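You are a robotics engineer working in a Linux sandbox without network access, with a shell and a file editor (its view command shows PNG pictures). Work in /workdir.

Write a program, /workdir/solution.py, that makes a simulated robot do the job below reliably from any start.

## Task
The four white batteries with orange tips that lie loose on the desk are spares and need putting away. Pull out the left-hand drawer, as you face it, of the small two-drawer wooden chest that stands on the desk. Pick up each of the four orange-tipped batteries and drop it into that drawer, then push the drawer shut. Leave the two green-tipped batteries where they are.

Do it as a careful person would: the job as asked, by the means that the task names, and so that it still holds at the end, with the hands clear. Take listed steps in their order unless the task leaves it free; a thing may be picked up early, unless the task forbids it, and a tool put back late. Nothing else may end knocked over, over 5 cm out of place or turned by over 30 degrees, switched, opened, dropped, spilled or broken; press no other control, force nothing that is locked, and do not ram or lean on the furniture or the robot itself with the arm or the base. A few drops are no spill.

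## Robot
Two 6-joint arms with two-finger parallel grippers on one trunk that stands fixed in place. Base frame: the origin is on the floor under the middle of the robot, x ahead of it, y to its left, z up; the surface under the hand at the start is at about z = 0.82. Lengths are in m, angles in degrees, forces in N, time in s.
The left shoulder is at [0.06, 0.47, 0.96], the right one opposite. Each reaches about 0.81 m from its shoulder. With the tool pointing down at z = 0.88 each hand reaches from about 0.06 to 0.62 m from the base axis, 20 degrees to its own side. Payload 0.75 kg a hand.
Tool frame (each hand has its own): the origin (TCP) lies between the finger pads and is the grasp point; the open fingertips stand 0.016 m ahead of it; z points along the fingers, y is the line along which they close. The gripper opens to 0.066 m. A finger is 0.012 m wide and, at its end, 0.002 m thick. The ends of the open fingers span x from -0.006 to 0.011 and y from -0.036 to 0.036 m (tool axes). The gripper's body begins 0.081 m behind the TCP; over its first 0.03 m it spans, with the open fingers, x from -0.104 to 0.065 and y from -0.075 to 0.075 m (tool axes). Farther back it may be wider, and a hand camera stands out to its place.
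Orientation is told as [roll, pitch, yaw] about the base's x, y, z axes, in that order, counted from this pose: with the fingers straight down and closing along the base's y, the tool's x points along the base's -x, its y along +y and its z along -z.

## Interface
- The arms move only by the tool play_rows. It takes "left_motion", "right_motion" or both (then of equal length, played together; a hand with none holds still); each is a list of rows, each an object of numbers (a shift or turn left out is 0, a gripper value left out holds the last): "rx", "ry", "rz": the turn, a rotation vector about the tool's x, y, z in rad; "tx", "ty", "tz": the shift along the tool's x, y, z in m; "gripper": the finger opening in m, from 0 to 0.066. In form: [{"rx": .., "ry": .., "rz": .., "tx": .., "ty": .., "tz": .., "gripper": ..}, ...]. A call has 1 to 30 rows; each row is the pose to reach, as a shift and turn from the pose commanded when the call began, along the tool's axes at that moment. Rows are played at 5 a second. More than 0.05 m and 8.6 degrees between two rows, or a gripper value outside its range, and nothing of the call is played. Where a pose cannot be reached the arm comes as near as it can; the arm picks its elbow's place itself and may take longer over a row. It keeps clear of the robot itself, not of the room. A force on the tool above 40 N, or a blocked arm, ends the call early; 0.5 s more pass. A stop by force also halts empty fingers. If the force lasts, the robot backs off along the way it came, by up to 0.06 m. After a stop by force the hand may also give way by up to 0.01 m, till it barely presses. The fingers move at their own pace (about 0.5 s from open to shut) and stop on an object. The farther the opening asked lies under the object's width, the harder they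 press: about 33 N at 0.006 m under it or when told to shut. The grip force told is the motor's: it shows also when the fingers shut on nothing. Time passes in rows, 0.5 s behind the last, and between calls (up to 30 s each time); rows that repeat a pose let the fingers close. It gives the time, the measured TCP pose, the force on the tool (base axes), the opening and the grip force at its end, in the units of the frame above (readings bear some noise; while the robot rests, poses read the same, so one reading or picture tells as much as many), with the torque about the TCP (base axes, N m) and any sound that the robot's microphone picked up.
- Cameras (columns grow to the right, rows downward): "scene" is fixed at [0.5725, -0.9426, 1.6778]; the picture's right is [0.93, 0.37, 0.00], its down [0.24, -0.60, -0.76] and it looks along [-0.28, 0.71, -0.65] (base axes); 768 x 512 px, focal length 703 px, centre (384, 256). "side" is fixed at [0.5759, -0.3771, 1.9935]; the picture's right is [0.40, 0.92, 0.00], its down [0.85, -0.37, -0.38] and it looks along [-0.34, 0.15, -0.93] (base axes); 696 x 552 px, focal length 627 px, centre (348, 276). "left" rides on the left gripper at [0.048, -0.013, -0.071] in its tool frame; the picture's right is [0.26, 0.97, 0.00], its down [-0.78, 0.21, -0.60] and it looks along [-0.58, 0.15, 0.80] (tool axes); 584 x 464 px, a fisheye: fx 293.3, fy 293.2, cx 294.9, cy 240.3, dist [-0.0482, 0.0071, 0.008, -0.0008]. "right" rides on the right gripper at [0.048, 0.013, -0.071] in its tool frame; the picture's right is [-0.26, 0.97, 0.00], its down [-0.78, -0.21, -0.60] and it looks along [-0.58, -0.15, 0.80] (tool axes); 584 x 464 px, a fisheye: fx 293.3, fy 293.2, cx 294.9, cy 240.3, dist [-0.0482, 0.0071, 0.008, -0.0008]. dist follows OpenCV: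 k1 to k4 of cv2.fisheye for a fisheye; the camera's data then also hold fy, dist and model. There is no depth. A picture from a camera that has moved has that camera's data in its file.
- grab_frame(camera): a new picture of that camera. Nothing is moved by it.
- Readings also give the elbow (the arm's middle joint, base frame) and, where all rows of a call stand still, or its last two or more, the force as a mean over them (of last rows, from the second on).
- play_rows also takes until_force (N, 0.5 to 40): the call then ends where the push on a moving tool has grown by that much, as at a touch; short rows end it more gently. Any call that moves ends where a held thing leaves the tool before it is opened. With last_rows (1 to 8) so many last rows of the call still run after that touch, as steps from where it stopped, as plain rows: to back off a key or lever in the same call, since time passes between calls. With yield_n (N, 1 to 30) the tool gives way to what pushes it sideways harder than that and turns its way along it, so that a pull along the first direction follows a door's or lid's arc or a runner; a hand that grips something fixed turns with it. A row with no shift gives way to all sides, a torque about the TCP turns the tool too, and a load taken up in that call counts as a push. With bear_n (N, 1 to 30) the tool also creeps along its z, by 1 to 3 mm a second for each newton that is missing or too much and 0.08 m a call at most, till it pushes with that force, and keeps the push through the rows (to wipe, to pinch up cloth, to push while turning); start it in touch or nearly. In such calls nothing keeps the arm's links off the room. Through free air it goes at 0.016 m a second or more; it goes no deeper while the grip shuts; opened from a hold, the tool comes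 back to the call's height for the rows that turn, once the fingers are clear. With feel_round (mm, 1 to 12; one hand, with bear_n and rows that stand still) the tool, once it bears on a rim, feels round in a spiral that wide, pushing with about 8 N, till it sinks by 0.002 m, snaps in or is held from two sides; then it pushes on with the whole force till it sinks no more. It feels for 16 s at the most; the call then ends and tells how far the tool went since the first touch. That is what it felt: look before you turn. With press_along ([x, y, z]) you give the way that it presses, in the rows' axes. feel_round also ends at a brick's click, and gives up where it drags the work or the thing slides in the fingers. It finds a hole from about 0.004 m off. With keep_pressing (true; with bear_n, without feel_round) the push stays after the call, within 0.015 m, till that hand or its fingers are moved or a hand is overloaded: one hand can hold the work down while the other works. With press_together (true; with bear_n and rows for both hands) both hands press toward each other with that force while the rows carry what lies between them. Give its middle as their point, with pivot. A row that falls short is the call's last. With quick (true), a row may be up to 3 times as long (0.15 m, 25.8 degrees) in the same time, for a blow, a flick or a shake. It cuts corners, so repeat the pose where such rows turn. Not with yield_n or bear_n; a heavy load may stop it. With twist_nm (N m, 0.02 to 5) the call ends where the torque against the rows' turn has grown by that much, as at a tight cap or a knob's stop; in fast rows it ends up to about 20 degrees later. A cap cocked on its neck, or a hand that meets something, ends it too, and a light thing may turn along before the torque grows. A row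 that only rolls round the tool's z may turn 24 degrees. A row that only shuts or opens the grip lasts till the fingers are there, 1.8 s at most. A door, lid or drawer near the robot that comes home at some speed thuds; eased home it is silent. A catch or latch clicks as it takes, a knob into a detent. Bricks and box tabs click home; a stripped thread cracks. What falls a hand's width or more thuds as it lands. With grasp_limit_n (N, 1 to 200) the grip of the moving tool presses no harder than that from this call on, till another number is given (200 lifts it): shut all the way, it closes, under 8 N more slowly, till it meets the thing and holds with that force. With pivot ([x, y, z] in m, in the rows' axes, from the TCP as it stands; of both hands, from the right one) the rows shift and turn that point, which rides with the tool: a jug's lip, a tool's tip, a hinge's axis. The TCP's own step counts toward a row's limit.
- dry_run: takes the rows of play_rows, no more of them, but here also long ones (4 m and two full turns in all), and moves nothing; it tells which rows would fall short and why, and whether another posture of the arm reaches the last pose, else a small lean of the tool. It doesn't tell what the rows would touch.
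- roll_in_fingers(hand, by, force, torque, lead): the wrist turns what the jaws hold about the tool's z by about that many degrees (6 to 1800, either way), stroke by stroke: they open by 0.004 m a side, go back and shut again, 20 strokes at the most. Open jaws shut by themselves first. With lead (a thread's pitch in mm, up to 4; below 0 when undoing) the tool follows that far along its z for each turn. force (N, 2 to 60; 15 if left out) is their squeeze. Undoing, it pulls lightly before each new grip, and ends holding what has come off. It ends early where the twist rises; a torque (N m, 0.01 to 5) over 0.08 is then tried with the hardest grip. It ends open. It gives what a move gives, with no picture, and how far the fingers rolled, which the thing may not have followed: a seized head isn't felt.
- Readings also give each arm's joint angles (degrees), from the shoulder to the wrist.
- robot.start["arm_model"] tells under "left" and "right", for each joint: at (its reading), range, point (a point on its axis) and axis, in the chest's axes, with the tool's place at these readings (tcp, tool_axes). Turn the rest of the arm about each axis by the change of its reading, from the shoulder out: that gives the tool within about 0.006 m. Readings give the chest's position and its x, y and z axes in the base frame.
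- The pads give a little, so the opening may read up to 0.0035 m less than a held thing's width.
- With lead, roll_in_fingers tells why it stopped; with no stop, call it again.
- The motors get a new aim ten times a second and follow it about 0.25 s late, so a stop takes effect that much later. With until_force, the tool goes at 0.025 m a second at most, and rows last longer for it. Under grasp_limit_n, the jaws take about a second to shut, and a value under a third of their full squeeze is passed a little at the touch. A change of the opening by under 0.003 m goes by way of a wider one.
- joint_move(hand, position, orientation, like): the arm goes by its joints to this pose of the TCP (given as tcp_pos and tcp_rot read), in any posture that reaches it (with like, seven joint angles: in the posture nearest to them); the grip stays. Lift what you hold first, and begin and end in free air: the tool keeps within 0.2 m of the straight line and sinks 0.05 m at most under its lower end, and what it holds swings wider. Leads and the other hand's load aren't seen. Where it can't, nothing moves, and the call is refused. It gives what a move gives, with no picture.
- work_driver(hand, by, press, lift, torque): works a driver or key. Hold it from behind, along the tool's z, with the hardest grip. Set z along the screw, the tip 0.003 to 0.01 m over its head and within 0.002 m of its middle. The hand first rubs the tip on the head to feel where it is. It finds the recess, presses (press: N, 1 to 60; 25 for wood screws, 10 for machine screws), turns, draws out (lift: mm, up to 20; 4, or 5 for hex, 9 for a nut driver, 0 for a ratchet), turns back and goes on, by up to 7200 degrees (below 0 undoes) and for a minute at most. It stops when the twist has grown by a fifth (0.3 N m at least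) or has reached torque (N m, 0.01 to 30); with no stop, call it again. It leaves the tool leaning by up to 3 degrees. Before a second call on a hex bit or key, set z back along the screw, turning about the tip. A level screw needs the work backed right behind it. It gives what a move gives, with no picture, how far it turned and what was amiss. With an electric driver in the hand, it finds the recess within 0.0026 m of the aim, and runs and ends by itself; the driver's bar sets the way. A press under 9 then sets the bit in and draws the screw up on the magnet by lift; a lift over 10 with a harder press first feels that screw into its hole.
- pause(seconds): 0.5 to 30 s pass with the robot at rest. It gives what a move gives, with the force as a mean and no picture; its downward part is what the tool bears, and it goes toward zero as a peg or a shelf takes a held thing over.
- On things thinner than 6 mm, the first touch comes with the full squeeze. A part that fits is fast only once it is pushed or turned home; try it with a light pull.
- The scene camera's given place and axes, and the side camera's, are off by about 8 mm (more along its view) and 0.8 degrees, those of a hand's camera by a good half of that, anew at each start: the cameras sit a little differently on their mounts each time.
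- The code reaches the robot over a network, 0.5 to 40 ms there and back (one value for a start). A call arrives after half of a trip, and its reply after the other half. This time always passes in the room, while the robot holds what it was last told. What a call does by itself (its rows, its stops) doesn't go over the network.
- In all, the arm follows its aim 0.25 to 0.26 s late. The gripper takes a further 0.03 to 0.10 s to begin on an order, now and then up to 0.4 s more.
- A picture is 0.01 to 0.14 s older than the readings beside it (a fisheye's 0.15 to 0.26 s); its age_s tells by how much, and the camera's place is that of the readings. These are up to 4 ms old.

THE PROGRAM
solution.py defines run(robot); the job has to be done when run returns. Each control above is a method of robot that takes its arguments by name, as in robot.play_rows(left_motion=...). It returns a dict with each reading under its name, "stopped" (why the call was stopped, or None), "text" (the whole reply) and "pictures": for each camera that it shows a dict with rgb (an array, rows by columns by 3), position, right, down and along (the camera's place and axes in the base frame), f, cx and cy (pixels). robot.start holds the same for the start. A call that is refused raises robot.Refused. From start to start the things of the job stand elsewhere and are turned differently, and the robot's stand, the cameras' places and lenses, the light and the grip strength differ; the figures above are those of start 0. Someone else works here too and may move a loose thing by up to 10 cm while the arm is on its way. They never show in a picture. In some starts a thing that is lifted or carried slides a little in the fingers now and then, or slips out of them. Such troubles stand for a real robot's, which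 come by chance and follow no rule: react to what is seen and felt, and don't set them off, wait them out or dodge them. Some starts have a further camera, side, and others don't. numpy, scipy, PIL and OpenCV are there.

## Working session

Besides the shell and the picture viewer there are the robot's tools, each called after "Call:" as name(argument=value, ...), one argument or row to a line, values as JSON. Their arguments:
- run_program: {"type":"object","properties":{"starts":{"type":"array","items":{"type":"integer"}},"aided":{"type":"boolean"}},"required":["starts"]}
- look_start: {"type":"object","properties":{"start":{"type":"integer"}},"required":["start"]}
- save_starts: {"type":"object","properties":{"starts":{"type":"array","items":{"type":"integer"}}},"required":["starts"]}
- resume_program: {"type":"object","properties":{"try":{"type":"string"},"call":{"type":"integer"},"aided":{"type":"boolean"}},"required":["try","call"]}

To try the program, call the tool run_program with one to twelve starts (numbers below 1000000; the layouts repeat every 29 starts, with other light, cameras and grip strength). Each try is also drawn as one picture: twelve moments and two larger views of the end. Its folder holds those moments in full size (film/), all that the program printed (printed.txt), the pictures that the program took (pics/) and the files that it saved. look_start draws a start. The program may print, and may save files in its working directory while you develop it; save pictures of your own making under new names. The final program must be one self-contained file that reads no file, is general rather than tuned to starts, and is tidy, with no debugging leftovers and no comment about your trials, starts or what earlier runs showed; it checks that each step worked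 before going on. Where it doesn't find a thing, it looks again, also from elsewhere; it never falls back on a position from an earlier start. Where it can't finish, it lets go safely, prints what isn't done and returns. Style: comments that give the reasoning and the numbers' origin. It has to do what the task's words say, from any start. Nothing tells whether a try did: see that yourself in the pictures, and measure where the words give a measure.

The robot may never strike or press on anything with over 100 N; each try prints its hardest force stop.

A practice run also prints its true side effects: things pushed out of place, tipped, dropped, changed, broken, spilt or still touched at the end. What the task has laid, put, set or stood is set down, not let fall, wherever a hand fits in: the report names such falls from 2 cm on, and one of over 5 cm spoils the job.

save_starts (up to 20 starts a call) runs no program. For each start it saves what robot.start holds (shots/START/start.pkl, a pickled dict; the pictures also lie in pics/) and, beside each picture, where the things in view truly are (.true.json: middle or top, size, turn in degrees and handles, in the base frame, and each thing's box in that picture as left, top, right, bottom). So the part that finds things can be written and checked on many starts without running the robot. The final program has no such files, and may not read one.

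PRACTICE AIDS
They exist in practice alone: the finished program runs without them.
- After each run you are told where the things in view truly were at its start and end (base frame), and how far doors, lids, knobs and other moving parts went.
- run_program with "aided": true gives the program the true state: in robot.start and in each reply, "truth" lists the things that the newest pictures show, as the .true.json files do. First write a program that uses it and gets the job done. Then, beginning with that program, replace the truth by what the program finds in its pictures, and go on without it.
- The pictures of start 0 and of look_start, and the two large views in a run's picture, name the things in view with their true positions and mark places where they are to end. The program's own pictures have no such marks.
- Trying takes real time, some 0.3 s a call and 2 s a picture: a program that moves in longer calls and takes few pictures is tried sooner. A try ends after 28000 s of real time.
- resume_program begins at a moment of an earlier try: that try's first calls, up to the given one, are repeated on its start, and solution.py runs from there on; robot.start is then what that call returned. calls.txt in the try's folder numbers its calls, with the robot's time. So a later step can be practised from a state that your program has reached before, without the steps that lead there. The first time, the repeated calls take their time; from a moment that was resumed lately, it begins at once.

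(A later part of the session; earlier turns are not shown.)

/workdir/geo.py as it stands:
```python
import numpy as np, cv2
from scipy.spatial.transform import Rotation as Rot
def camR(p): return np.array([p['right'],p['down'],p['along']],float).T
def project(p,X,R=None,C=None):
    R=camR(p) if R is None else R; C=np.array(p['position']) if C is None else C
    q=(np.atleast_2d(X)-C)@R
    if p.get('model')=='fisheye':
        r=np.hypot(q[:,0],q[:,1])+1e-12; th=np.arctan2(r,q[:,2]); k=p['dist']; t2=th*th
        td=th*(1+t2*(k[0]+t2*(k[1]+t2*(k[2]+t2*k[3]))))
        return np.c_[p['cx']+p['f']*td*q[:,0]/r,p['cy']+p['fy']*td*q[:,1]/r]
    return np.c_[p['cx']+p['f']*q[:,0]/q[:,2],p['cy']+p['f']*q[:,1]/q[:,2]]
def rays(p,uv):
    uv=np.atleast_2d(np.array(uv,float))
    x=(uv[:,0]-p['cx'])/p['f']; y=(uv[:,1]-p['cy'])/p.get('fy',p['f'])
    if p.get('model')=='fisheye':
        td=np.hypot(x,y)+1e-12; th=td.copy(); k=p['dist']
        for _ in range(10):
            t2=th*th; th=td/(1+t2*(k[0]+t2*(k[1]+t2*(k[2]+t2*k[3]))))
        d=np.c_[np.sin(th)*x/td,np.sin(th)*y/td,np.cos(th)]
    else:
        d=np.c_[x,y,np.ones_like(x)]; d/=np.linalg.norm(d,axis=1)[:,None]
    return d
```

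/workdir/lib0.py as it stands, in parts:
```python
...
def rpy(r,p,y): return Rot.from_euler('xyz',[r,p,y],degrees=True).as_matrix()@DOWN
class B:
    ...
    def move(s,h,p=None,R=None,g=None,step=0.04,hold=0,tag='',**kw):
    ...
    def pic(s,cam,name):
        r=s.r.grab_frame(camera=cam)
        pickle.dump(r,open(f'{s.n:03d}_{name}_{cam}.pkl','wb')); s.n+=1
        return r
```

View /workdir/tmp/m1.png

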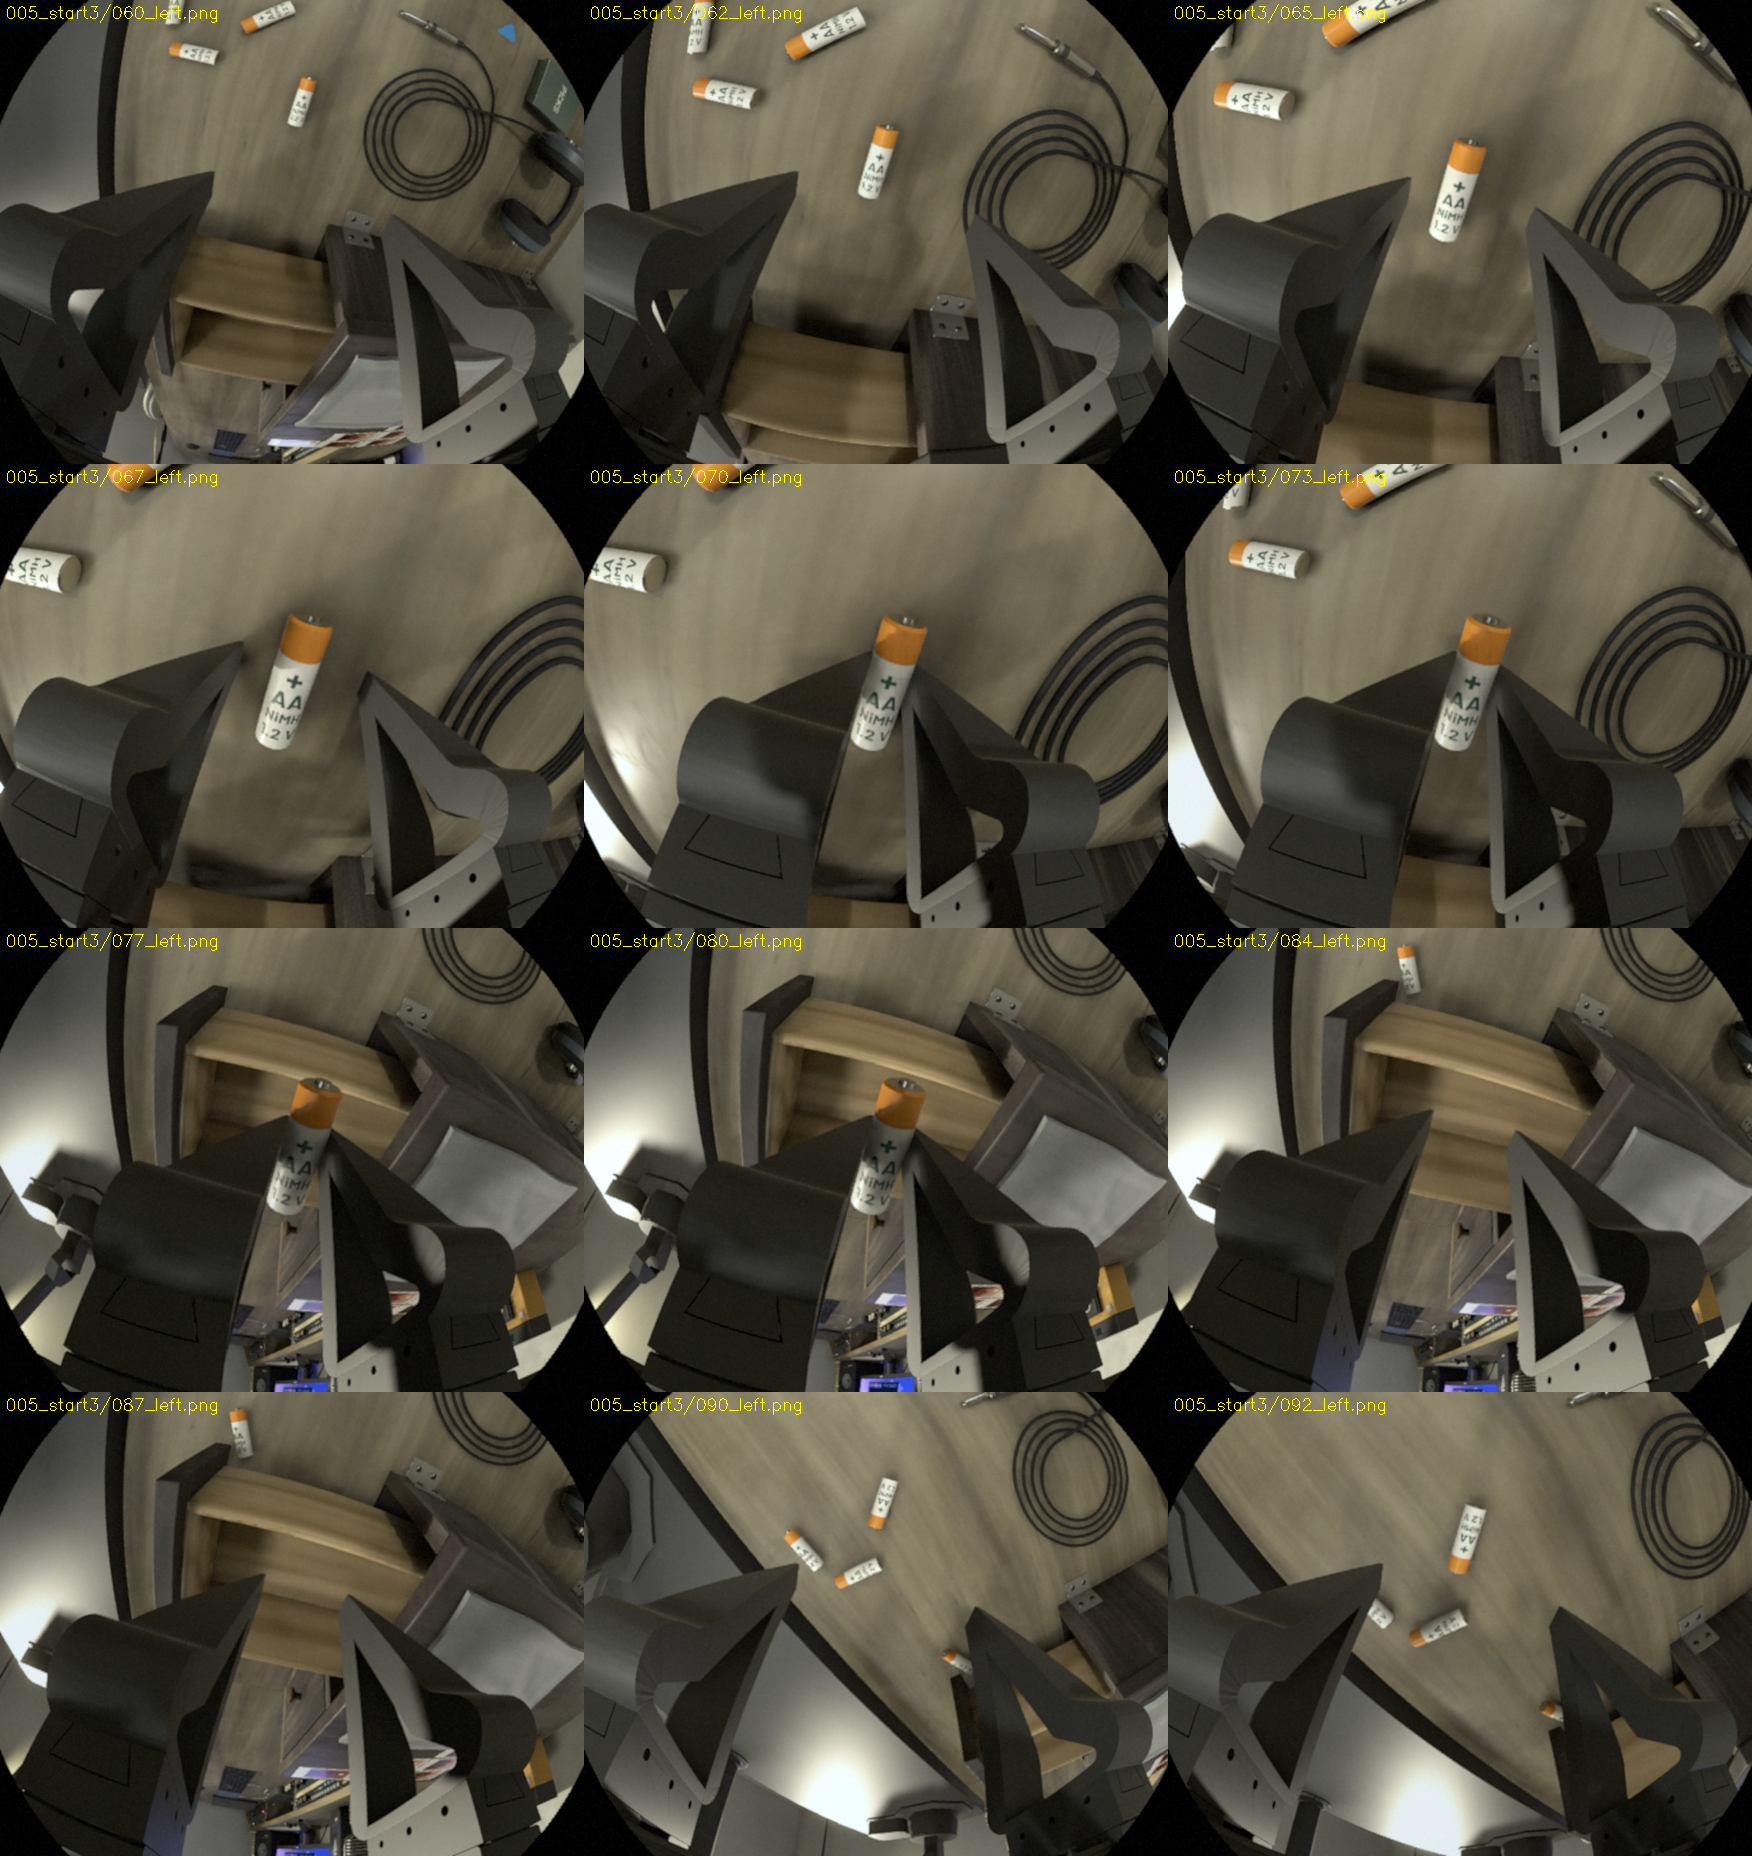

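```bash
cd /workdir; cat lib0.py > solution.py; cat >> solution.py <<'E'
def run(robot):
    b=B(robot)
    h='left'
    b.move(h,[0.3,0.15,1.1],rpy(0,-40,-90))
    R=rpy(0,-77,-90)
    b.move(h,[0.3,0.03,1.03],R); b.move(h,[0.3,0.03,1.03],R)
    b.pic('side','a'); b.pic('scene','a')
    b.move(h,g=0.014,hold=3); b.pic('side','b')
    R2=R@Rot.from_rotvec([0,0,np.pi/2]).as_matrix()
    b.move(h,[0.3,0.03,1.03],R2,g=0.066); b.pic('side','c'); b.pic('scene','c')
    R2=R@Rot.from_rotvec([0,0,np.pi*.99]).as_matrix()
    b.move(h,[0.3,0.03,1.03],R2,g=0.066); b.pic('side','d'); b.pic('scene','d')
E
```

```text
(no output)
```

Call:
run_program(
  starts=[3],
  aided=true,
)

```text
start 3: the program ran to its end; ended at 11 s after 13 calls; force stops 0; side effects: none; picture: runs/006_start3/film.png
truly, at the start (base frame, m): battery drawer middle [0.588, -0.073, 0.887], slid to 0.0 (shut 0.0, open 0.165); orange-tipped rechargeable cell middle [0.394, 0.158, 0.827], turned 180.0 degrees; orange-tipped rechargeable cell middle [0.28, 0.185, 0.827], turned -95.0 degrees; orange-tipped rechargeable cell middle [0.34, 0.233, 0.827], turned -50.0 degrees; orange-tipped rechargeable cell middle [0.249, 0.237, 0.827], turned -176.0 degrees; instant print middle [0.525, -0.328, 0.981], turned -86.0 degrees; headphone plug middle [0.5, 0.282, 0.826], turned -90.0 degrees; instant print middle [0.615, -0.33, 0.981], turned -92.0 degrees; microphone head middle [0.686, -0.535, 1.114], turned to 0.0 degrees (shut 0.0, open 45.0); headphone cord middle [0.546, 0.177, 0.823]; instant print middle [0.618, -0.272, 0.981], turned -88.0 degrees; ribbed chrome microphone middle [0.686, -0.536, 1.019], turned -78.0 degrees; green-tipped rechargeable cell middle [0.513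, 0.368, 0.827], turned -102.0 degrees; green-tipped rechargeable cell middle [0.504, 0.408, 0.827], turned -82.0 degrees; input load knob middle [0.639, -0.525, 0.876], turned to 190.0 degrees (shut 0.0, open 270.0); microfibre cloth middle [0.592, -0.092, 0.984], its own corners [[0.484, 0.01, 0.984], [0.489, -0.194, 0.984], [0.695, -0.19, 0.985], [0.69, 0.014, 0.985]], 100% lying open
truly, at the end (base frame, m): battery drawer middle [0.588, -0.073, 0.887], slid to 0.0 (shut 0.0, open 0.165); orange-tipped rechargeable cell middle [0.394, 0.158, 0.827], turned 180.0 degrees; orange-tipped rechargeable cell middle [0.28, 0.185, 0.827], turned -95.0 degrees; orange-tipped rechargeable cell middle [0.34, 0.233, 0.827], turned -50.0 degrees; orange-tipped rechargeable cell middle [0.249, 0.237, 0.827], turned -176.0 degrees; instant print middle [0.525, -0.328, 0.981], turned -86.0 degrees; microfibre cloth middle [0.592, -0.092, 0.984], its own corners [[0.484, 0.01, 0.984], [0.489, -0.194, 0.984], [0.695, -0.19, 0.985], [0.69, 0.014, 0.985]], 100% lying open; headphone cord middle [0.546, 0.177, 0.823]; headphone plug middle [0.5, 0.282, 0.826], turned -90.0 degrees; instant print middle [0.615, -0.33, 0.981], turned -92.0 degrees; microphone head middle [0.686, -0.535, 1.114], turned to 0.0 degrees (shut 0.0, open 45.0); instant print middle [0.618, -0.272, 0.981], turned -88.0 degrees; ribbed chrome microphone middle [0.686, -0.536, 1.019], turned -78.0 degrees; adapter drawer middle [0.588, -0.258, 0.887], slid to 0.0 (shut 0.0, open 0.165); input load knob middle [0.639, -0.525, 0.876], turned to 190.0 degrees (shut 0.0, open 270.0)
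truly, parts that move: battery drawer slides from 0 (shut) to 165 (open) mm: 0 at the start, 0 to 0 on the way, 0 at the end; microphone head turns from 0 (shut) to 45 (open) degrees: 0 at the start, 0 to 0 on the way, 0 at the end; input load knob turns from 0 (shut) to 270 (open) degrees: 190 at the start, 190 to 190 on the way, 190 at the end; adapter drawer slides from 0 (shut) to 165 (open) mm: 0 at the start, 0 to 0 on the way, 0 at the end
 t 3.2 left [0.2994, 0.1507, 1.1043] [0.8, -40.1, -90.7] F [2.8, -1.6, 8.2] w 0.0659 0.1 J [38.7, -10.3, 0.0, 101.9, 33.5, 64.6, -60.0] stop None []
     err mm [-0.6  0.7  4.3] deg [-0.1 -0.6 -0.2]
 t 4.8 left [0.3006, 0.0325, 1.0333] [1.4, -77.1, -91.3] F [2.5, -2.6, 6.7] w 0.0659 0.0 J [45.3, 7.1, 0.0, 118.0, 107.5, 45.8, -127.2] stop None []
     err mm [0.6 2.5 3.3] deg [-0.1 -0.3  0.1]
 t 5.5 left [0.3001, 0.0298, 1.0291] [0.0, -77.4, -89.7] F [0.4, -1.6, 6.2] w 0.0659 0.1 J [45.8, 7.8, 0.0, 118.2, 109.2, 45.8, -128.5] stop None []
     err mm [ 0.1 -0.2 -0.9] deg [-0.4 -0.   0.3]
 t 7.3 left [0.2998, 0.0295, 1.0287] [-0.8, -77.4, -88.9] F [2.3, -1.4, 5.5] w 0.014 0.1 J [45.8, 7.9, 0.0, 118.3, 109.5, 45.8, -128.6] stop None []
     err mm [-0.3 -0.3 -0.4] deg [-0.   0.2  0. ]
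 t 9.8 left [0.2982, 0.0289, 1.0233] [71.6, -40.7, -168.3] F [-7.0, 8.8, -2.2] w 0.0655 0.1 J [45.8, 8.3, 0.0, 117.8, 107.3, 45.7, -175.2] stop None []
     err mm [-1.8 -1.1 -6.7] deg [ 1.  41.   9.3]
 t 10.6 left [0.2982, 0.0286, 1.0243] [71.8, -39.9, -168.7] F [-7.5, 9.6, -1.2] w 0.0655 0.2 J [45.8, 8.3, 0.0, 117.6, 107.1, 45.7, -175.9] stop None []
     err mm [-1.8 -1.4 -5.7] deg [  1.1 125.9  29.8]
```

```bash
cd /workdir; cat lib0.py > solution.py; cat >> solution.py <<'E'
def run(robot):
    b=B(robot)
    h='left'
    b.move(h,[0.3,0.15,1.1],rpy(0,-40,-90))
    R=rpy(0,-77,-90)
    b.move(h,[0.3,0.03,1.03],R); b.move(h,[0.3,0.03,1.03],R)
    b.pic('side','a'); b.pic('scene','a')
    b.move(h,g=0.014,hold=3); b.pic('side','b')
    R2=R@Rot.from_rotvec([0,0,-np.pi/2]).as_matrix()
    b.move(h,[0.3,0.03,1.03],R2,g=0.066); b.pic('side','c'); b.pic('scene','c')
    R2=R@Rot.from_rotvec([0,0,-np.pi*.99]).as_matrix()
    b.move(h,[0.3,0.03,1.03],R2,g=0.066); b.pic('side','d'); b.pic('scene','d')
E
```

```text
(no output)
```

Call:
run_program(
  starts=[3],
  aided=true,
)

```text
start 3: the program ran to its end; ended at 14 s after 13 calls; force stops 0; side effects: none; picture: runs/007_start3/film.png
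truly, at the start (base frame, m): battery drawer middle [0.588, -0.073, 0.887], slid to 0.0 (shut 0.0, open 0.165); orange-tipped rechargeable cell middle [0.394, 0.158, 0.827], turned 180.0 degrees; orange-tipped rechargeable cell middle [0.28, 0.185, 0.827], turned -95.0 degrees; orange-tipped rechargeable cell middle [0.34, 0.233, 0.827], turned -50.0 degrees; orange-tipped rechargeable cell middle [0.249, 0.237, 0.827], turned -176.0 degrees; instant print middle [0.525, -0.328, 0.981], turned -86.0 degrees; headphone plug middle [0.5, 0.282, 0.826], turned -90.0 degrees; instant print middle [0.615, -0.33, 0.981], turned -92.0 degrees; microphone head middle [0.686, -0.535, 1.114], turned to 0.0 degrees (shut 0.0, open 45.0); headphone cord middle [0.546, 0.177, 0.823]; instant print middle [0.618, -0.272, 0.981], turned -88.0 degrees; ribbed chrome microphone middle [0.686, -0.536, 1.019], turned -78.0 degrees; green-tipped rechargeable cell middle [0.513, 0.368, 0.827], turned -102.0 degrees; green-tipped rechargeable cell middle [0.504, 0.408, 0.827], turned -82.0 degrees; input load knob middle [0.639, -0.525, 0.876], turned to 190.0 degrees (shut 0.0, open 270.0); microfibre cloth middle [0.592, -0.092, 0.984], its own corners [[0.484, 0.01, 0.984], [0.489, -0.194, 0.984], [0.695, -0.19, 0.985], [0.69, 0.014, 0.985]], 100% lying open
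truly, at the end (base frame, m): battery drawer middle [0.588, -0.073, 0.887], slid to 0.0 (shut 0.0, open 0.165); orange-tipped rechargeable cell middle [0.394, 0.158, 0.827], turned 180.0 degrees; orange-tipped rechargeable cell middle [0.28, 0.185, 0.827], turned -95.0 degrees; orange-tipped rechargeable cell middle [0.34, 0.233, 0.827], turned -50.0 degrees; orange-tipped rechargeable cell middle [0.249, 0.237, 0.827], turned -176.0 degrees; instant print middle [0.525, -0.328, 0.981], turned -86.0 degrees; microfibre cloth middle [0.592, -0.092, 0.984], its own corners [[0.484, 0.01, 0.984], [0.489, -0.194, 0.984], [0.695, -0.19, 0.985], [0.69, 0.014, 0.985]], 100% lying open; headphone cord middle [0.546, 0.177, 0.823]; headphone plug middle [0.5, 0.282, 0.826], turned -90.0 degrees; instant print middle [0.615, -0.33, 0.981], turned -92.0 degrees; microphone head middle [0.686, -0.535, 1.114], turned to 0.0 degrees (shut 0.0, open 45.0); instant print middle [0.618, -0.272, 0.981], turned -88.0 degrees; ribbed chrome microphone middle [0.686, -0.536, 1.019], turned -78.0 degrees; adapter drawer middle [0.588, -0.258, 0.887], slid to 0.0 (shut 0.0, open 0.165); input load knob middle [0.639, -0.525, 0.876], turned to 190.0 degrees (shut 0.0, open 270.0); green-tipped rechargeable cell middle [0.513, 0.368, 0.827], turned -102.0 degrees
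truly, parts that move: battery drawer slides from 0 (shut) to 165 (open) mm: 0 at the start, 0 to 0 on the way, 0 at the end; microphone head turns from 0 (shut) to 45 (open) degrees: 0 at the start, 0 to 0 on the way, 0 at the end; input load knob turns from 0 (shut) to 270 (open) degrees: 190 at the start, 190 to 190 on the way, 190 at the end; adapter drawer slides from 0 (shut) to 165 (open) mm: 0 at the start, 0 to 0 on the way, 0 at the end
 t 3.2 left [0.2994, 0.1504, 1.1036] [0.5, -39.9, -90.3] F [3.9, -2.4, 8.3] w 0.0659 0.1 J [38.8, -10.1, 0.0, 101.8, 33.3, 64.6, -59.5] stop None []
     err mm [-0.6  0.4  3.6] deg [ 0.1 -0.4  0. ]
 t 4.7 left [0.2999, 0.033, 1.0349] [4.0, -76.9, -93.9] F [2.2, -2.8, 6.3] w 0.0659 0.0 J [45.4, 6.7, 0.0, 118.0, 107.1, 45.6, -127.2] stop None []
     err mm [-0.1  3.   4.9] deg [ 0.1 -0.9 -0. ]
 t 5.4 left [0.3005, 0.0295, 1.0286] [-2.1, -77.4, -87.6] F [0.3, -2.1, 6.3] w 0.0659 0.1 J [45.7, 8.0, 0.0, 118.1, 109.1, 46.0, -128.1] stop None []
     err mm [ 0.5 -0.5 -1.4] deg [-0.4  0.5  0.4]
 t 7.2 left [0.3, 0.0293, 1.0268] [-2.8, -77.6, -87.0] F [2.9, -2.9, 5.6] w 0.014 0.1 J [45.7, 8.3, 0.0, 118.2, 109.6, 46.3, -128.5] stop None []
     err mm [-0.5 -0.2 -1.8] deg [-0.2  0.1 -0.1]
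 t 10.6 left [0.298, 0.0287, 1.0226] [-76.2, 0.9, -0.6] F [-7.3, 6.7, -2.1] w 0.0655 0.0 J [45.8, 8.5, 0.0, 117.8, 107.2, 46.1, -36.7] stop None []
     err mm [-2.  -1.3 -7.4] deg [ 0.8  0.9 -0.6]
 t 13.6 left [0.3021, 0.0289, 1.0245] [-6.4, 76.5, 83.5] F [-0.5, 1.4, -5.2] w 0.0655 0.0 J [45.6, 8.5, 0.0, 117.7, 108.2, 45.7, 50.5] stop None []
     err mm [ 2.1 -1.1 -5.5] deg [0.4 0.3 0.1]
```

```bash
cd /workdir; cat > gview.py <<'E'
import pickle, numpy as np, cv2
from geo import *
from lib0 import rpy
D='runs/007_start3/'
poses={'000_a_side':([0.3005,0.0295,1.0286],[-2.1,-77.4,-87.6],0),'002_b_side':([0.3,0.0293,1.0268],[-2.8,-77.6,-87.0],0),'003_c_side':([0.298,0.0287,1.0226],[-76.2,0.9,-0.6],1),'005_d_side':([0.3021,0.0289,1.0245],[-6.4,76.5,83.5],0)}
out=[]
for k,(p,r,m) in poses.items():
    pic=pickle.load(open(D+k+'.pkl','rb'))['pictures']['side']; R=rpy(*r)
    s=0.0005; a=np.arange(-0.13,0.13,s); z=np.arange(-0.26,0.04,s); A,Z=np.meshgrid(a,z)
    X=np.array(p)+A.reshape(-1,1)*R[:,0 if m else 1]+Z.reshape(-1,1)*R[:,2]
    uv=project(pic,X,Rot.from_rotvec(np.radians([0,.4,.3])).as_matrix()@camR(pic),pic['position']+[0,.004,0]).reshape(*A.shape,2).astype(np.float32)-.5
    im=cv2.remap(pic['rgb'][:,:,::-1].copy(),uv[...,0],uv[...,1],cv2.INTER_CUBIC)
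    im=(255*(im/255.)**.55).astype(np.uint8)
    for v in np.arange(-0.12,0.121,0.02):
        x=int(round((v+0.13)/s)); cv2.line(im,(x,0),(x,599),(0,255,255) if abs(v)<1e-6 else (120,160,160),1); cv2.putText(im,f'{v*1000:.0f}',(x-10,595),0,0.35,(0,0,255),1)
    for v in np.arange(-0.26,0.04,0.02):
        y=int(round((v+0.26)/s)); cv2.line(im,(0,y),(519,y),(0,255,255) if abs(v)<1e-6 else (120,160,160),1); cv2.putText(im,f'{v*1000:.0f}',(0,y),0,0.35,(0,0,255),1)
    out.append(im)
cv2.imwrite('tmp/g.png',cv2.resize(np.vstack([np.hstack(out[:2]),np.hstack(out[2:])]),None,fx=1.4,fy=1.4))
E
python3 gview.py
```

```text
(no output)
```

View /workdir/tmp/g.png

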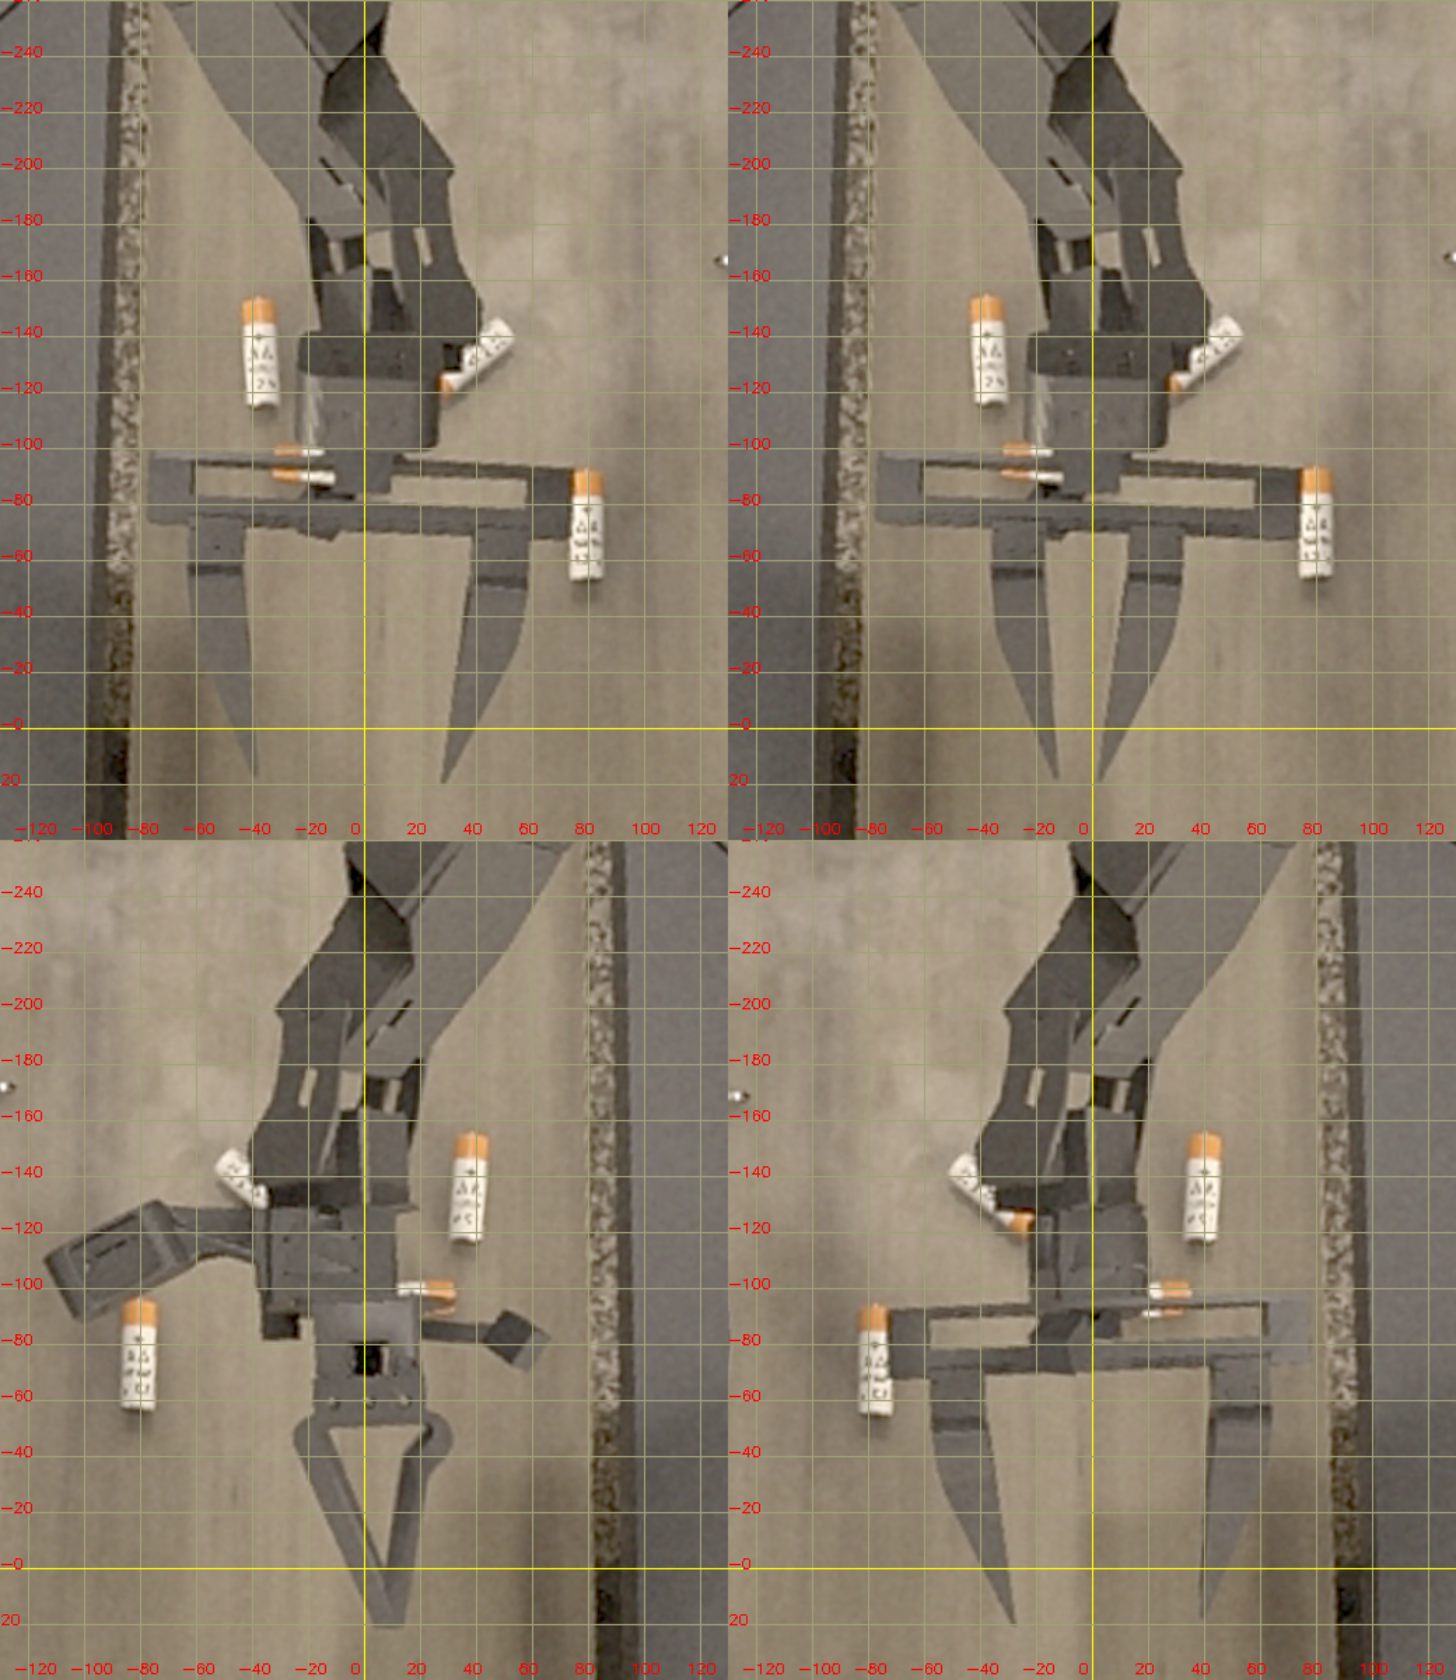

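```bash
cd /workdir; cat > plan0.py <<'E'
import numpy as np, itertools, json, glob
from scipy.spatial.transform import Rotation as Rot
DOWN=np.diag([-1.,1.,-1.])
SH={'left':np.array([.06,.47,.96]),'right':np.array([.06,-.47,.96])}
def orient(lean,yaw):
    lean=np.atleast_2d(lean); 
    return (Rot.from_rotvec(np.radians(np.c_[lean[:,1],-lean[:,0],0*lean[:,0]]))*Rot.from_euler('z',np.atleast_1d(yaw),degrees=True)).as_matrix()@DOWN
def ik(h,p,R):
    W=p-0.2*R[:,:,2]-SH[h]; az=np.arctan2(W[:,1],W[:,0]); r=np.hypot(W[:,0],W[:,1]); d=np.hypot(r,W[:,2])
    L1,L2=.3058,.3
    a=np.arctan2(W[:,2],r)+np.arccos(np.clip((L1*L1+d*d-L2*L2)/(2*L1*d),-1,1))
    u=np.c_[np.cos(az),np.sin(az),0*az]; E=u*(L1*np.cos(a))[:,None]+np.c_[0*a,0*a,L1*np.sin(a)]
    f=W-E; f/=np.linalg.norm(f,axis=1)[:,None]
    q5=np.degrees(np.arccos(np.clip((f*R[:,:,2]).sum(1),-1,1)))
    return d,q5,E+SH[h],W+SH[h]
def boxpts(lo,hi,s=0.012):
    g=[np.linspace(a,b,int(np.ceil((b-a)/s))+1) for a,b in zip(lo,hi)]
    P=np.array(list(itertools.product(*g))); on=(np.isclose(P,lo)|np.isclose(P,hi)).sum(1)
    return P[on>=2]
def hand(w,h):
    P=[]
    for z in np.linspace(.016,-.072,10):
        x=np.interp(-z,[-.016,.04,.072],[.007,.028,.022]); t=np.interp(-z,[-.016,.035,.072],[.002,.027,.027])
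        P+=[(sx*x,sy*(w/2+t),z) for sx in(-1,1) for sy in(-1,1)]
    cy=-.013 if h=='left' else .013
    return np.vstack([P,boxpts([-.02,-.075,-.097],[.02,.075,-.072]),boxpts([-.112,-.023,-.133],[-.02,.023,-.091]),boxpts([.02,cy-.013,-.093],[.065,cy+.013,-.07]),boxpts([-.035,-.03,-.22],[.03,.03,-.097],.02)])
def boxes(xf,y,o):
    B=[([0,-.288,.82],[.46,.103,.986]),([-o,-.084,.835],[.022-o,.084,.959]),([-o-.02,-.01,.887],[-o,.01,.907]),([-o,.0585,.845],[0,.0665,.943]),([-o,-.0665,.845],[0,-.0585,.943]),([-.02,-.195,.887],[0,-.175,.907])]
    return np.array(B)+[xf,y,0]
def clear(P,B):
    d=np.maximum(np.maximum(B[:,0]-P[...,None,:],P[...,None,:]-B[:,1]),0)
    return np.sqrt((d*d).sum(-1)).min((-1,-2))
if __name__=='__main__':
  for xf,y in ((.467,-.073),(.467,-.123),(.517,-.123),(.467,-.173),(.467,-.273)):
    B=boxes(xf,y,.165)
    for h in('left','right'):
        H=np.vstack([hand(.03,h),[(x,0,.009) for x in(-.03,-.015,0,.015,.03)]]); res=None
        for z in np.arange(.88,1.03,.005):
            C=[]
            for dx,dy,t,dz,yaw in itertools.product((-.095,-.075,-.055),(-.02,0,.02),range(0,80,7),(-20,0,20),range(-180,180,30)):
                p=np.array([xf+dx,y+dy,z]); az=np.arctan2(*(p-SH[h])[1::-1])+np.radians(dz)
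                C.append((*p,t*np.cos(az),t*np.sin(az),yaw,t))
            C=np.array(C); R=orient(C[:,3:5],C[:,5]); d,q5,E,W=ik(h,C[:,:3],R); ok=(d<.592)&(q5>15)&(q5<120)
            if not ok.any(): continue
            C=C[ok];R=R[ok]; c=clear(C[:,None,:3]+H@R.transpose(0,2,1),B)
            if c.max()>.014: i=c.argmax(); res=(z,C[i].round(3),c[i].round(3)); break
        print(xf,y,h,res)
E
time python3 plan0.py
```

```text
0.467 -0.073 left (np.float64(0.925), array([ 3.7200e-01, -9.3000e-02,  9.2500e-01,  4.3770e+00, -2.7656e+01,
       -1.8000e+02,  2.8000e+01]), np.float64(0.015))
0.467 -0.073 right (np.float64(0.885), array([ 3.72e-01, -7.30e-02,  8.85e-01,  0.00e+00,  0.00e+00, -1.80e+02,
        0.00e+00]), np.float64(0.014))
0.467 -0.123 left (np.float64(0.9450000000000001), array([ 3.7200e-01, -1.4300e-01,  9.4500e-01,  5.1000e+00, -4.1689e+01,
       -1.8000e+02,  4.2000e+01]), np.float64(0.014))
0.467 -0.123 right (np.float64(0.885), array([ 3.72e-01, -1.23e-01,  8.85e-01,  0.00e+00,  0.00e+00, -1.80e+02,
        0.00e+00]), np.float64(0.014))
0.517 -0.123 left (np.float64(0.9550000000000001), array([  0.442,  -0.123,   0.955,  10.847, -47.784, -90.   ,  49.   ]), np.float64(0.016))
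0.517 -0.123 right (np.float64(0.885), array([ 4.22e-01, -1.23e-01,  8.85e-01,  0.00e+00,  0.00e+00, -1.80e+02,
        0.00e+00]), np.float64(0.014))
0.467 -0.173 left (np.float64(0.9600000000000001), array([  0.392,  -0.153,   0.96 ,   6.865, -48.517, -90.   ,  49.   ]), np.float64(0.015))
0.467 -0.173 right (np.float64(0.885), array([ 3.72e-01, -1.73e-01,  8.85e-01,  0.00e+00,  0.00e+00, -1.80e+02,
        0.00e+00]), np.float64(0.014))
0.467 -0.273 left None
0.467 -0.273 right (np.float64(0.885), array([   0.372,   -0.273,    0.885,    0.   ,    0.   , -180.   ,
          0.   ]), np.float64(0.014))
real	0m14.780s
user	0m12.206s
sys	0m2.702s
```

```bash
cd /workdir; cat > plan1.py <<'E'
from plan0 import *
for s in range(29):
    th={}
    for f in glob.glob(f'shots/{s}/pics/*.true.json'):
        for t in json.load(open(f))['things']: th[(t['name'],tuple(t['centre']))]=t
    K=[t for t in th.values() if t['name']=='battery drawer'][0]['handles'][0]
    out=[]
    for t in th.values():
        if 'orange-tipped' not in t['name']: continue
        c=np.array(t['centre']); o=f"({c[0]-K[0]-.015:+.2f},{c[1]-K[1]:+.2f},{(t['yaw']+90)%180:3.0f})"
        for h in('left','right'):
          for op in (.165,0):
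            B=boxes(K[0]+.015,K[1],op); H=hand(.04,h)
            C=np.array(list(itertools.product((0,180),range(-45,46,5),range(-20,21,5))))
            R=Rot.from_euler('ZXY',np.c_[t['yaw']+90+C[:,0],C[:,2],C[:,1]],degrees=True).as_matrix()@DOWN
            p=c-R[:,:,2]*0.009
            d,q5,E,W=ik(h,p,R); d2,q52,_,_=ik(h,p-R[:,:,2]*0.06,R)
            cl=clear(p[:,None]+H@R.transpose(0,2,1),B)
            ok=(d<.59)&(d2<.59)&(q5>15)&(cl>.015)
            cost=np.where(ok,np.abs(C[:,1])+3*np.abs(C[:,2]),999); i=cost.argmin()
            if ok.any(): o+=f' {h[0].upper()}{"" if op else "shut"}{C[i,1]},{C[i,2]}'; break
        out.append(o.ljust(38))
    print(f'{s:2d}',K[:2],''.join(out))
E
time python3 plan1.py
```

```text
 0 [0.452, -0.173] (-0.22,+0.28, 74) L0,0 R-10,0         (-0.15,+0.27, 18) L0,0 R-15,0         (-0.08,+0.25, 12) L0,0 R25,0          (-0.11,+0.37, 23) L0,0 R45,-20        
 1 [0.452, -0.123] (-0.17,+0.29, 44) L0,0 R-30,0         (-0.08,+0.43,101) L0,0                (-0.20,+0.15,124) L0,0 R5,0           (-0.16,+0.44, 56) L0,0                
 2 [0.502, -0.123] (-0.05,+0.31, 96) L0,0                (-0.09,+0.37, 19) L0,0                (-0.20,+0.18,160) L0,0 R0,-5          (-0.15,+0.29,100) L0,0 R45,5          
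 3 [0.452, -0.073] (-0.07,+0.23, 90) L0,0 R-40,-5        (-0.19,+0.26,175) L0,0                (-0.13,+0.31, 40) L0,0                (-0.22,+0.31, 94) L0,0 R45,5          
 4 [0.452, -0.123] (-0.20,+0.24, 46) L0,0 R15,0          (-0.11,+0.35,139) L0,0                (-0.14,+0.23,145) L0,0 R0,-15         (-0.25,+0.38, 20) L0,0                
 5 [0.452, -0.073] (-0.13,+0.36,  5) L0,0                (-0.05,+0.34,174) L0,0                (-0.14,+0.11,135) Lshut0,0 Rshut5,0   (-0.16,+0.21, 80) L0,0 R-25,0         
 6 [0.452, -0.173] (-0.21,+0.15,166) L0,0 R0,0           (-0.19,+0.42,103) L0,0                (-0.04,+0.16, 61) L-20,0 R0,-20       (-0.25,+0.30,  9) L0,0 R10,-5         
 7 [0.452, -0.073] (-0.24,+0.15, 15) L0,0 R0,0           (-0.08,+0.21, 24) L0,0 R45,0          (-0.10,+0.16,176) L0,0 Rshut-30,5     (-0.14,+0.30, 90) L0,0 R45,20         
 8 [0.452, -0.173] (-0.22,+0.25,  6) L0,0 R-5,0          (-0.17,+0.41,104) L0,0                (-0.08,+0.16,176) L5,0 R0,0           (-0.15,+0.28, 41) L0,0 R20,0          
 9 [0.452, -0.173] (-0.23,+0.22,104) L0,0 R0,0           (-0.14,+0.33,123) L0,0 R-35,-15       (-0.05,+0.21, 11) L0,0 R15,0          (-0.23,+0.35,  2) L0,0 R-15,20        
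10 [0.452, -0.173] (-0.23,+0.17,  6) L0,0 R0,0           (-0.09,+0.22,120) L0,0 R-15,0         (-0.12,+0.16, 28) L0,0 R0,0           (-0.23,+0.36,173) L0,0                
11 [0.452, -0.173] (-0.22,+0.18,  0) L0,0 R0,0           (-0.11,+0.41, 36) L0,0                (-0.06,+0.15, 90) L10,0 R0,0          (-0.12,+0.20,170) L0,0 R-5,0          
12 [0.452, -0.173] (-0.22,+0.12,164) L0,0 R15,0          (-0.03,+0.43,  5) L0,0                (-0.04,+0.21,149) L0,0 R5,-10         (-0.24,+0.36,179) L0,0                
13 [0.502, -0.123] (-0.18,+0.26,179) L0,0 R-30,15        (-0.15,+0.35, 67) L0,0                (-0.10,+0.14,111) L5,0 Rshut-20,0     (-0.16,+0.18,120) L0,0 R-5,-5         
14 [0.452, -0.173] (-0.05,+0.22, 33) L0,0 R-15,0         (-0.19,+0.27, 47) L0,0 R-10,0         (-0.15,+0.13,136) L30,0 R30,0         (-0.25,+0.45, 86) L0,0                
15 [0.502, -0.123] (-0.16,+0.16,111) L5,0 R10,-15        (-0.06,+0.36, 53) L0,0                (-0.11,+0.12, 80) L20,0 Rshut5,0      (-0.16,+0.47,128) L0,0                
16 [0.452, -0.173] (-0.21,+0.12, 77) L-20,0 R-20,0       (-0.06,+0.38, 21) L0,0                (-0.12,+0.13,179) L-15,20 Rshut0,0    (-0.18,+0.27,125) L0,0 R15,0          
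17 [0.452, -0.123] (-0.18,+0.24,117) L0,0 R-25,0         (-0.03,+0.40,154) L0,0                (-0.08,+0.27, 12) L0,0 R40,-15        (-0.20,+0.30,172) L0,0                
18 [0.452, -0.123] (-0.17,+0.13, 16) L-40,10 R35,15      (-0.07,+0.26,112) L0,0 R-35,-15       (-0.16,+0.28,167) L0,0                (-0.18,+0.34,124) L0,0                
19 [0.502, -0.123] (-0.14,+0.12,165) Lshut0,0 Rshut0,0   (-0.06,+0.25, 38) L0,0 R45,0          (-0.03,+0.16,139) L10,0               (-0.15,+0.18, 96) L0,0 R-10,0         
20 [0.452, -0.123] (-0.17,+0.32, 24) L0,0 R-45,10        (-0.05,+0.38,152) L0,0                (-0.11,+0.12, 47) L25,-5 Rshut0,0     (-0.19,+0.42, 54) L0,0                
21 [0.452, -0.173] (-0.14,+0.28,135) L0,0 R5,15          (-0.07,+0.25,103) L0,0 R-25,0         (-0.08,+0.13,106) L10,0 R15,-5        (-0.20,+0.45, 84) L0,0                
22 [0.452, -0.173] (-0.26,+0.31,111) L0,0 R-15,0         (-0.08,+0.20, 61) L0,0 R-5,0          (-0.20,+0.22,125) L0,0 R0,0           (-0.09,+0.37, 86) L0,0 R-45,-10       
23 [0.452, -0.173] (-0.18,+0.18, 88) L0,0 R0,0           (-0.13,+0.27,177) L0,0 R-25,5         (-0.08,+0.15,114) L5,0 R0,0           (-0.24,+0.32, 69) L0,0 R-20,0         
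24 [0.452, -0.273] (-0.24,+0.25, 96) L0,0 R0,0           (-0.17,+0.20, 53) L15,0 R0,0          (-0.05,+0.18, 16) L20,20 R5,0         (-0.17,+0.41, 35) L0,0 R-25,0         
25 [0.502, -0.123] (-0.04,+0.13,162) L15,15 Rshut30,-5   (-0.17,+0.32,102) L0,0 R-45,-15       (-0.10,+0.13, 48) L15,0 Rshut5,0      (-0.23,+0.46,135) L0,0                
26 [0.452, -0.123] (-0.23,+0.23,126) L0,0 R15,0          (-0.01,+0.40,172) L0,0                (-0.20,+0.13, 64) L25,0 R10,-20       (-0.12,+0.27, 37) L0,0 R-30,0         
27 [0.452, -0.273] (-0.26,+0.14, 83) L-15,0 R0,0         (-0.18,+0.29, 26) L0,0 R0,0           (-0.16,+0.18, 81) L10,0 R0,0          (-0.21,+0.45,107) L0,0 R35,0          
28 [0.452, -0.173] (-0.12,+0.25, 58) L0,0 R-10,0         (-0.12,+0.40,109) L0,0                (-0.09,+0.18, 55) L0,0 R-5,0          (-0.18,+0.44,156) L0,0                
real	0m7.608s
user	0m6.478s
sys	0m1.290s
```

```bash
cd /workdir; cat > lib1.py <<'E'
import numpy as np, cv2, pickle, json
from scipy.spatial.transform import Rotation as Rot
DOWN=np.diag([-1.,1.,-1.])
def rpy(r,p,y): return Rot.from_euler('xyz',[r,p,y],degrees=True).as_matrix()@DOWN
def axes_of(P):
    P=np.atleast_2d(P)
    return (Rot.from_rotvec(np.c_[P[:,4],-P[:,3],0*P[:,3]],degrees=True)*Rot.from_euler('z',P[:,5],degrees=True)).as_matrix()@DOWN
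def pose_of(p,R):
    z=R[:,2]; s=np.hypot(z[0],z[1]); lean=z[:2]/max(s,1e-9)*np.degrees(np.arctan2(s,-z[2]))
    T=axes_of(np.r_[0,0,0,lean,0])[0]; y=T.T@R[:,1]
    return np.r_[p,lean,np.degrees(np.arctan2(y[0],y[1]))]
class B:
    def __init__(s,robot):
        s.r=robot; s.last=robot.start; s.n=0
        s.S={h:np.array(robot.start['arm_model'][h]['point'][1])+robot.start['chest position'] for h in('left','right')}
    def pose(s,h):
        P=pose_of(np.array(s.last[h+'_tcp_pos']), rpy(*s.last[h+'_tcp_rot'])); return s.unwrap(h,P)
    def unwrap(s,h,P):
        P=np.array(P,float); az=np.degrees(np.arctan2(*(P[:2]-s.S[h][:2])[::-1])); P[5]=az+(P[5]-az+180)%360-180; return P
    def reach(s,h,P):
        P=np.array(P,float); u=P[:2]-s.S[h][:2]; u/=np.linalg.norm(u)
        for i in range(80):
            if np.linalg.norm(P[:3]-.2*axes_of(P)[0][:,2]-s.S[h])<.59: break
            P[3:5]+=u
        return P
    def show(s,h,tag=''):
        l=s.last
        print(tag,'t',l['t'],h,l[h+'_tcp_pos'],l[h+'_tcp_rot'],'F',l[h+'_force'],'w',l[h+'_width'],'J',l[h+'_joint angles'],'stop',l['stopped'])
    def move(s,h,P=None,g=None,step=0.04,hold=0,**kw):
        P0=s.pose(h); P=P0 if P is None else s.unwrap(h,P); R0=axes_of(P0)[0]
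        n=int(max(1,np.ceil(max(np.linalg.norm((P-P0)[:3])/step,np.linalg.norm((P-P0)[3:])/6.5))))
        if n>30-hold or abs(P[5]-P0[5])>170:
            s.move(h,(P+P0)/2,g,step,**kw); return s.move(h,P,g,step,hold,**kw)
        rows=[]
        for i in list(range(1,n+1))+[n]*hold:
            Q=s.reach(h,P0+(P-P0)*i/n)
            row=dict(zip(['tx','ty','tz','rx','ry','rz'],map(float,np.r_[R0.T@(Q-P0)[:3],Rot.from_matrix(R0.T@axes_of(Q)[0]).as_rotvec()])))
            if g is not None: row['gripper']=g
            rows.append(row)
        s.last=s.r.play_rows(**{h+'_motion':rows},**kw)
        s.show(h); print('     err',np.round((s.pose(h)-Q)*[1e3,1e3,1e3,1,1,1],1))
        return s.last
    def pic(s,cam,name):
        r=s.r.grab_frame(camera=cam); r['state']={k:v for k,v in s.last.items() if k not in('pictures','text','truth')}
        pickle.dump(r,open(f'{s.n:03d}_{name}_{cam}.pkl','wb')); s.n+=1
        return r
E
cat lib1.py > solution.py; cat >> solution.py <<'E'
def run(robot):
    b=B(robot)
    K=np.array([t for t in robot.start['truth'] if t['name']=='battery drawer'][0]['handles'][0]); x,y,z=K
    cells=[t for t in robot.start['truth'] if 'orange-tipped' in t['name']]
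    L,R='left','right'
    b.move(L,[0.28,0.47,1.14,0,0,0])
    b.move(R,[0.28,-0.25,1.12,15,0,0]); b.pic(R,'high')
    b.move(R,[0.28,-0.25,1.02,55,0,0]); b.pic(R,'survey')
    b.move(R,[x-.10,y-.02,0.97,50,0,0]); b.pic(R,'near')
    b.move(R,[x-.13,y,1.0,0,0,0]); b.pic(R,'vert')
    b.move(R,[x-.15,y-.05,0.95,0,0,25]); b.pic(R,'vert2')
    b.move(R,[0.28,-0.47,1.14,0,0,0])
    b.move(L,[x-.15,y+.3,1.12,0,0,-20]); b.pic(L,'high')
    b.move(L,[x-.16,y+.15,1.02,35,-20,-35]); b.pic(L,'survey')
    b.move(L,[x-.18,y+.2,.95,0,0,-40]); b.pic(L,'vert')
    b.move(L,[0.28,0.47,1.14,0,0,0])
    b.move(R,[x-.10,y,1.05,50,0,0])
    u=np.array([np.sin(np.radians(50)),0,-np.cos(np.radians(50))])
    b.move(R,[*(K-.1*u),50,0,0])
    b.move(R,[*(K-.045*u),50,0,0]); b.pic(R,'pre')
    b.move(R,[*K,50,0,0],step=.01,until_force=12)
    b.move(R,g=0.0,hold=3); b.pic(R,'grip')
    b.move(R,b.pose(R)+[-.168,0,0,0,0,0],step=.01,yield_n=4)
    b.move(R,g=.066,hold=3)
    b.move(R,b.pose(R)+[*(-.05*u),0,0,0]); b.pic(R,'back')
    b.move(R,[x-.22,y,1.05,20,0,0])
    b.move(R,[x-.075,y,1.03,0,0,0]); b.pic(R,'over0')
    b.move(R,[x-.075,y,1.02,0,0,90]); b.pic(R,'over90')
    b.move(R,[x-.075,y,1.02,0,0,180]); b.pic(R,'over180')
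    b.move(R,[x-.075,y,.975,0,0,180]); b.pic(R,'low180')
    b.move(R,[x-.075,y,1.03,0,0,180])
    b.move(R,[0.28,-0.47,1.14,0,0,0])
    b.pic('scene','open')
E
```

```text
(no output)
```

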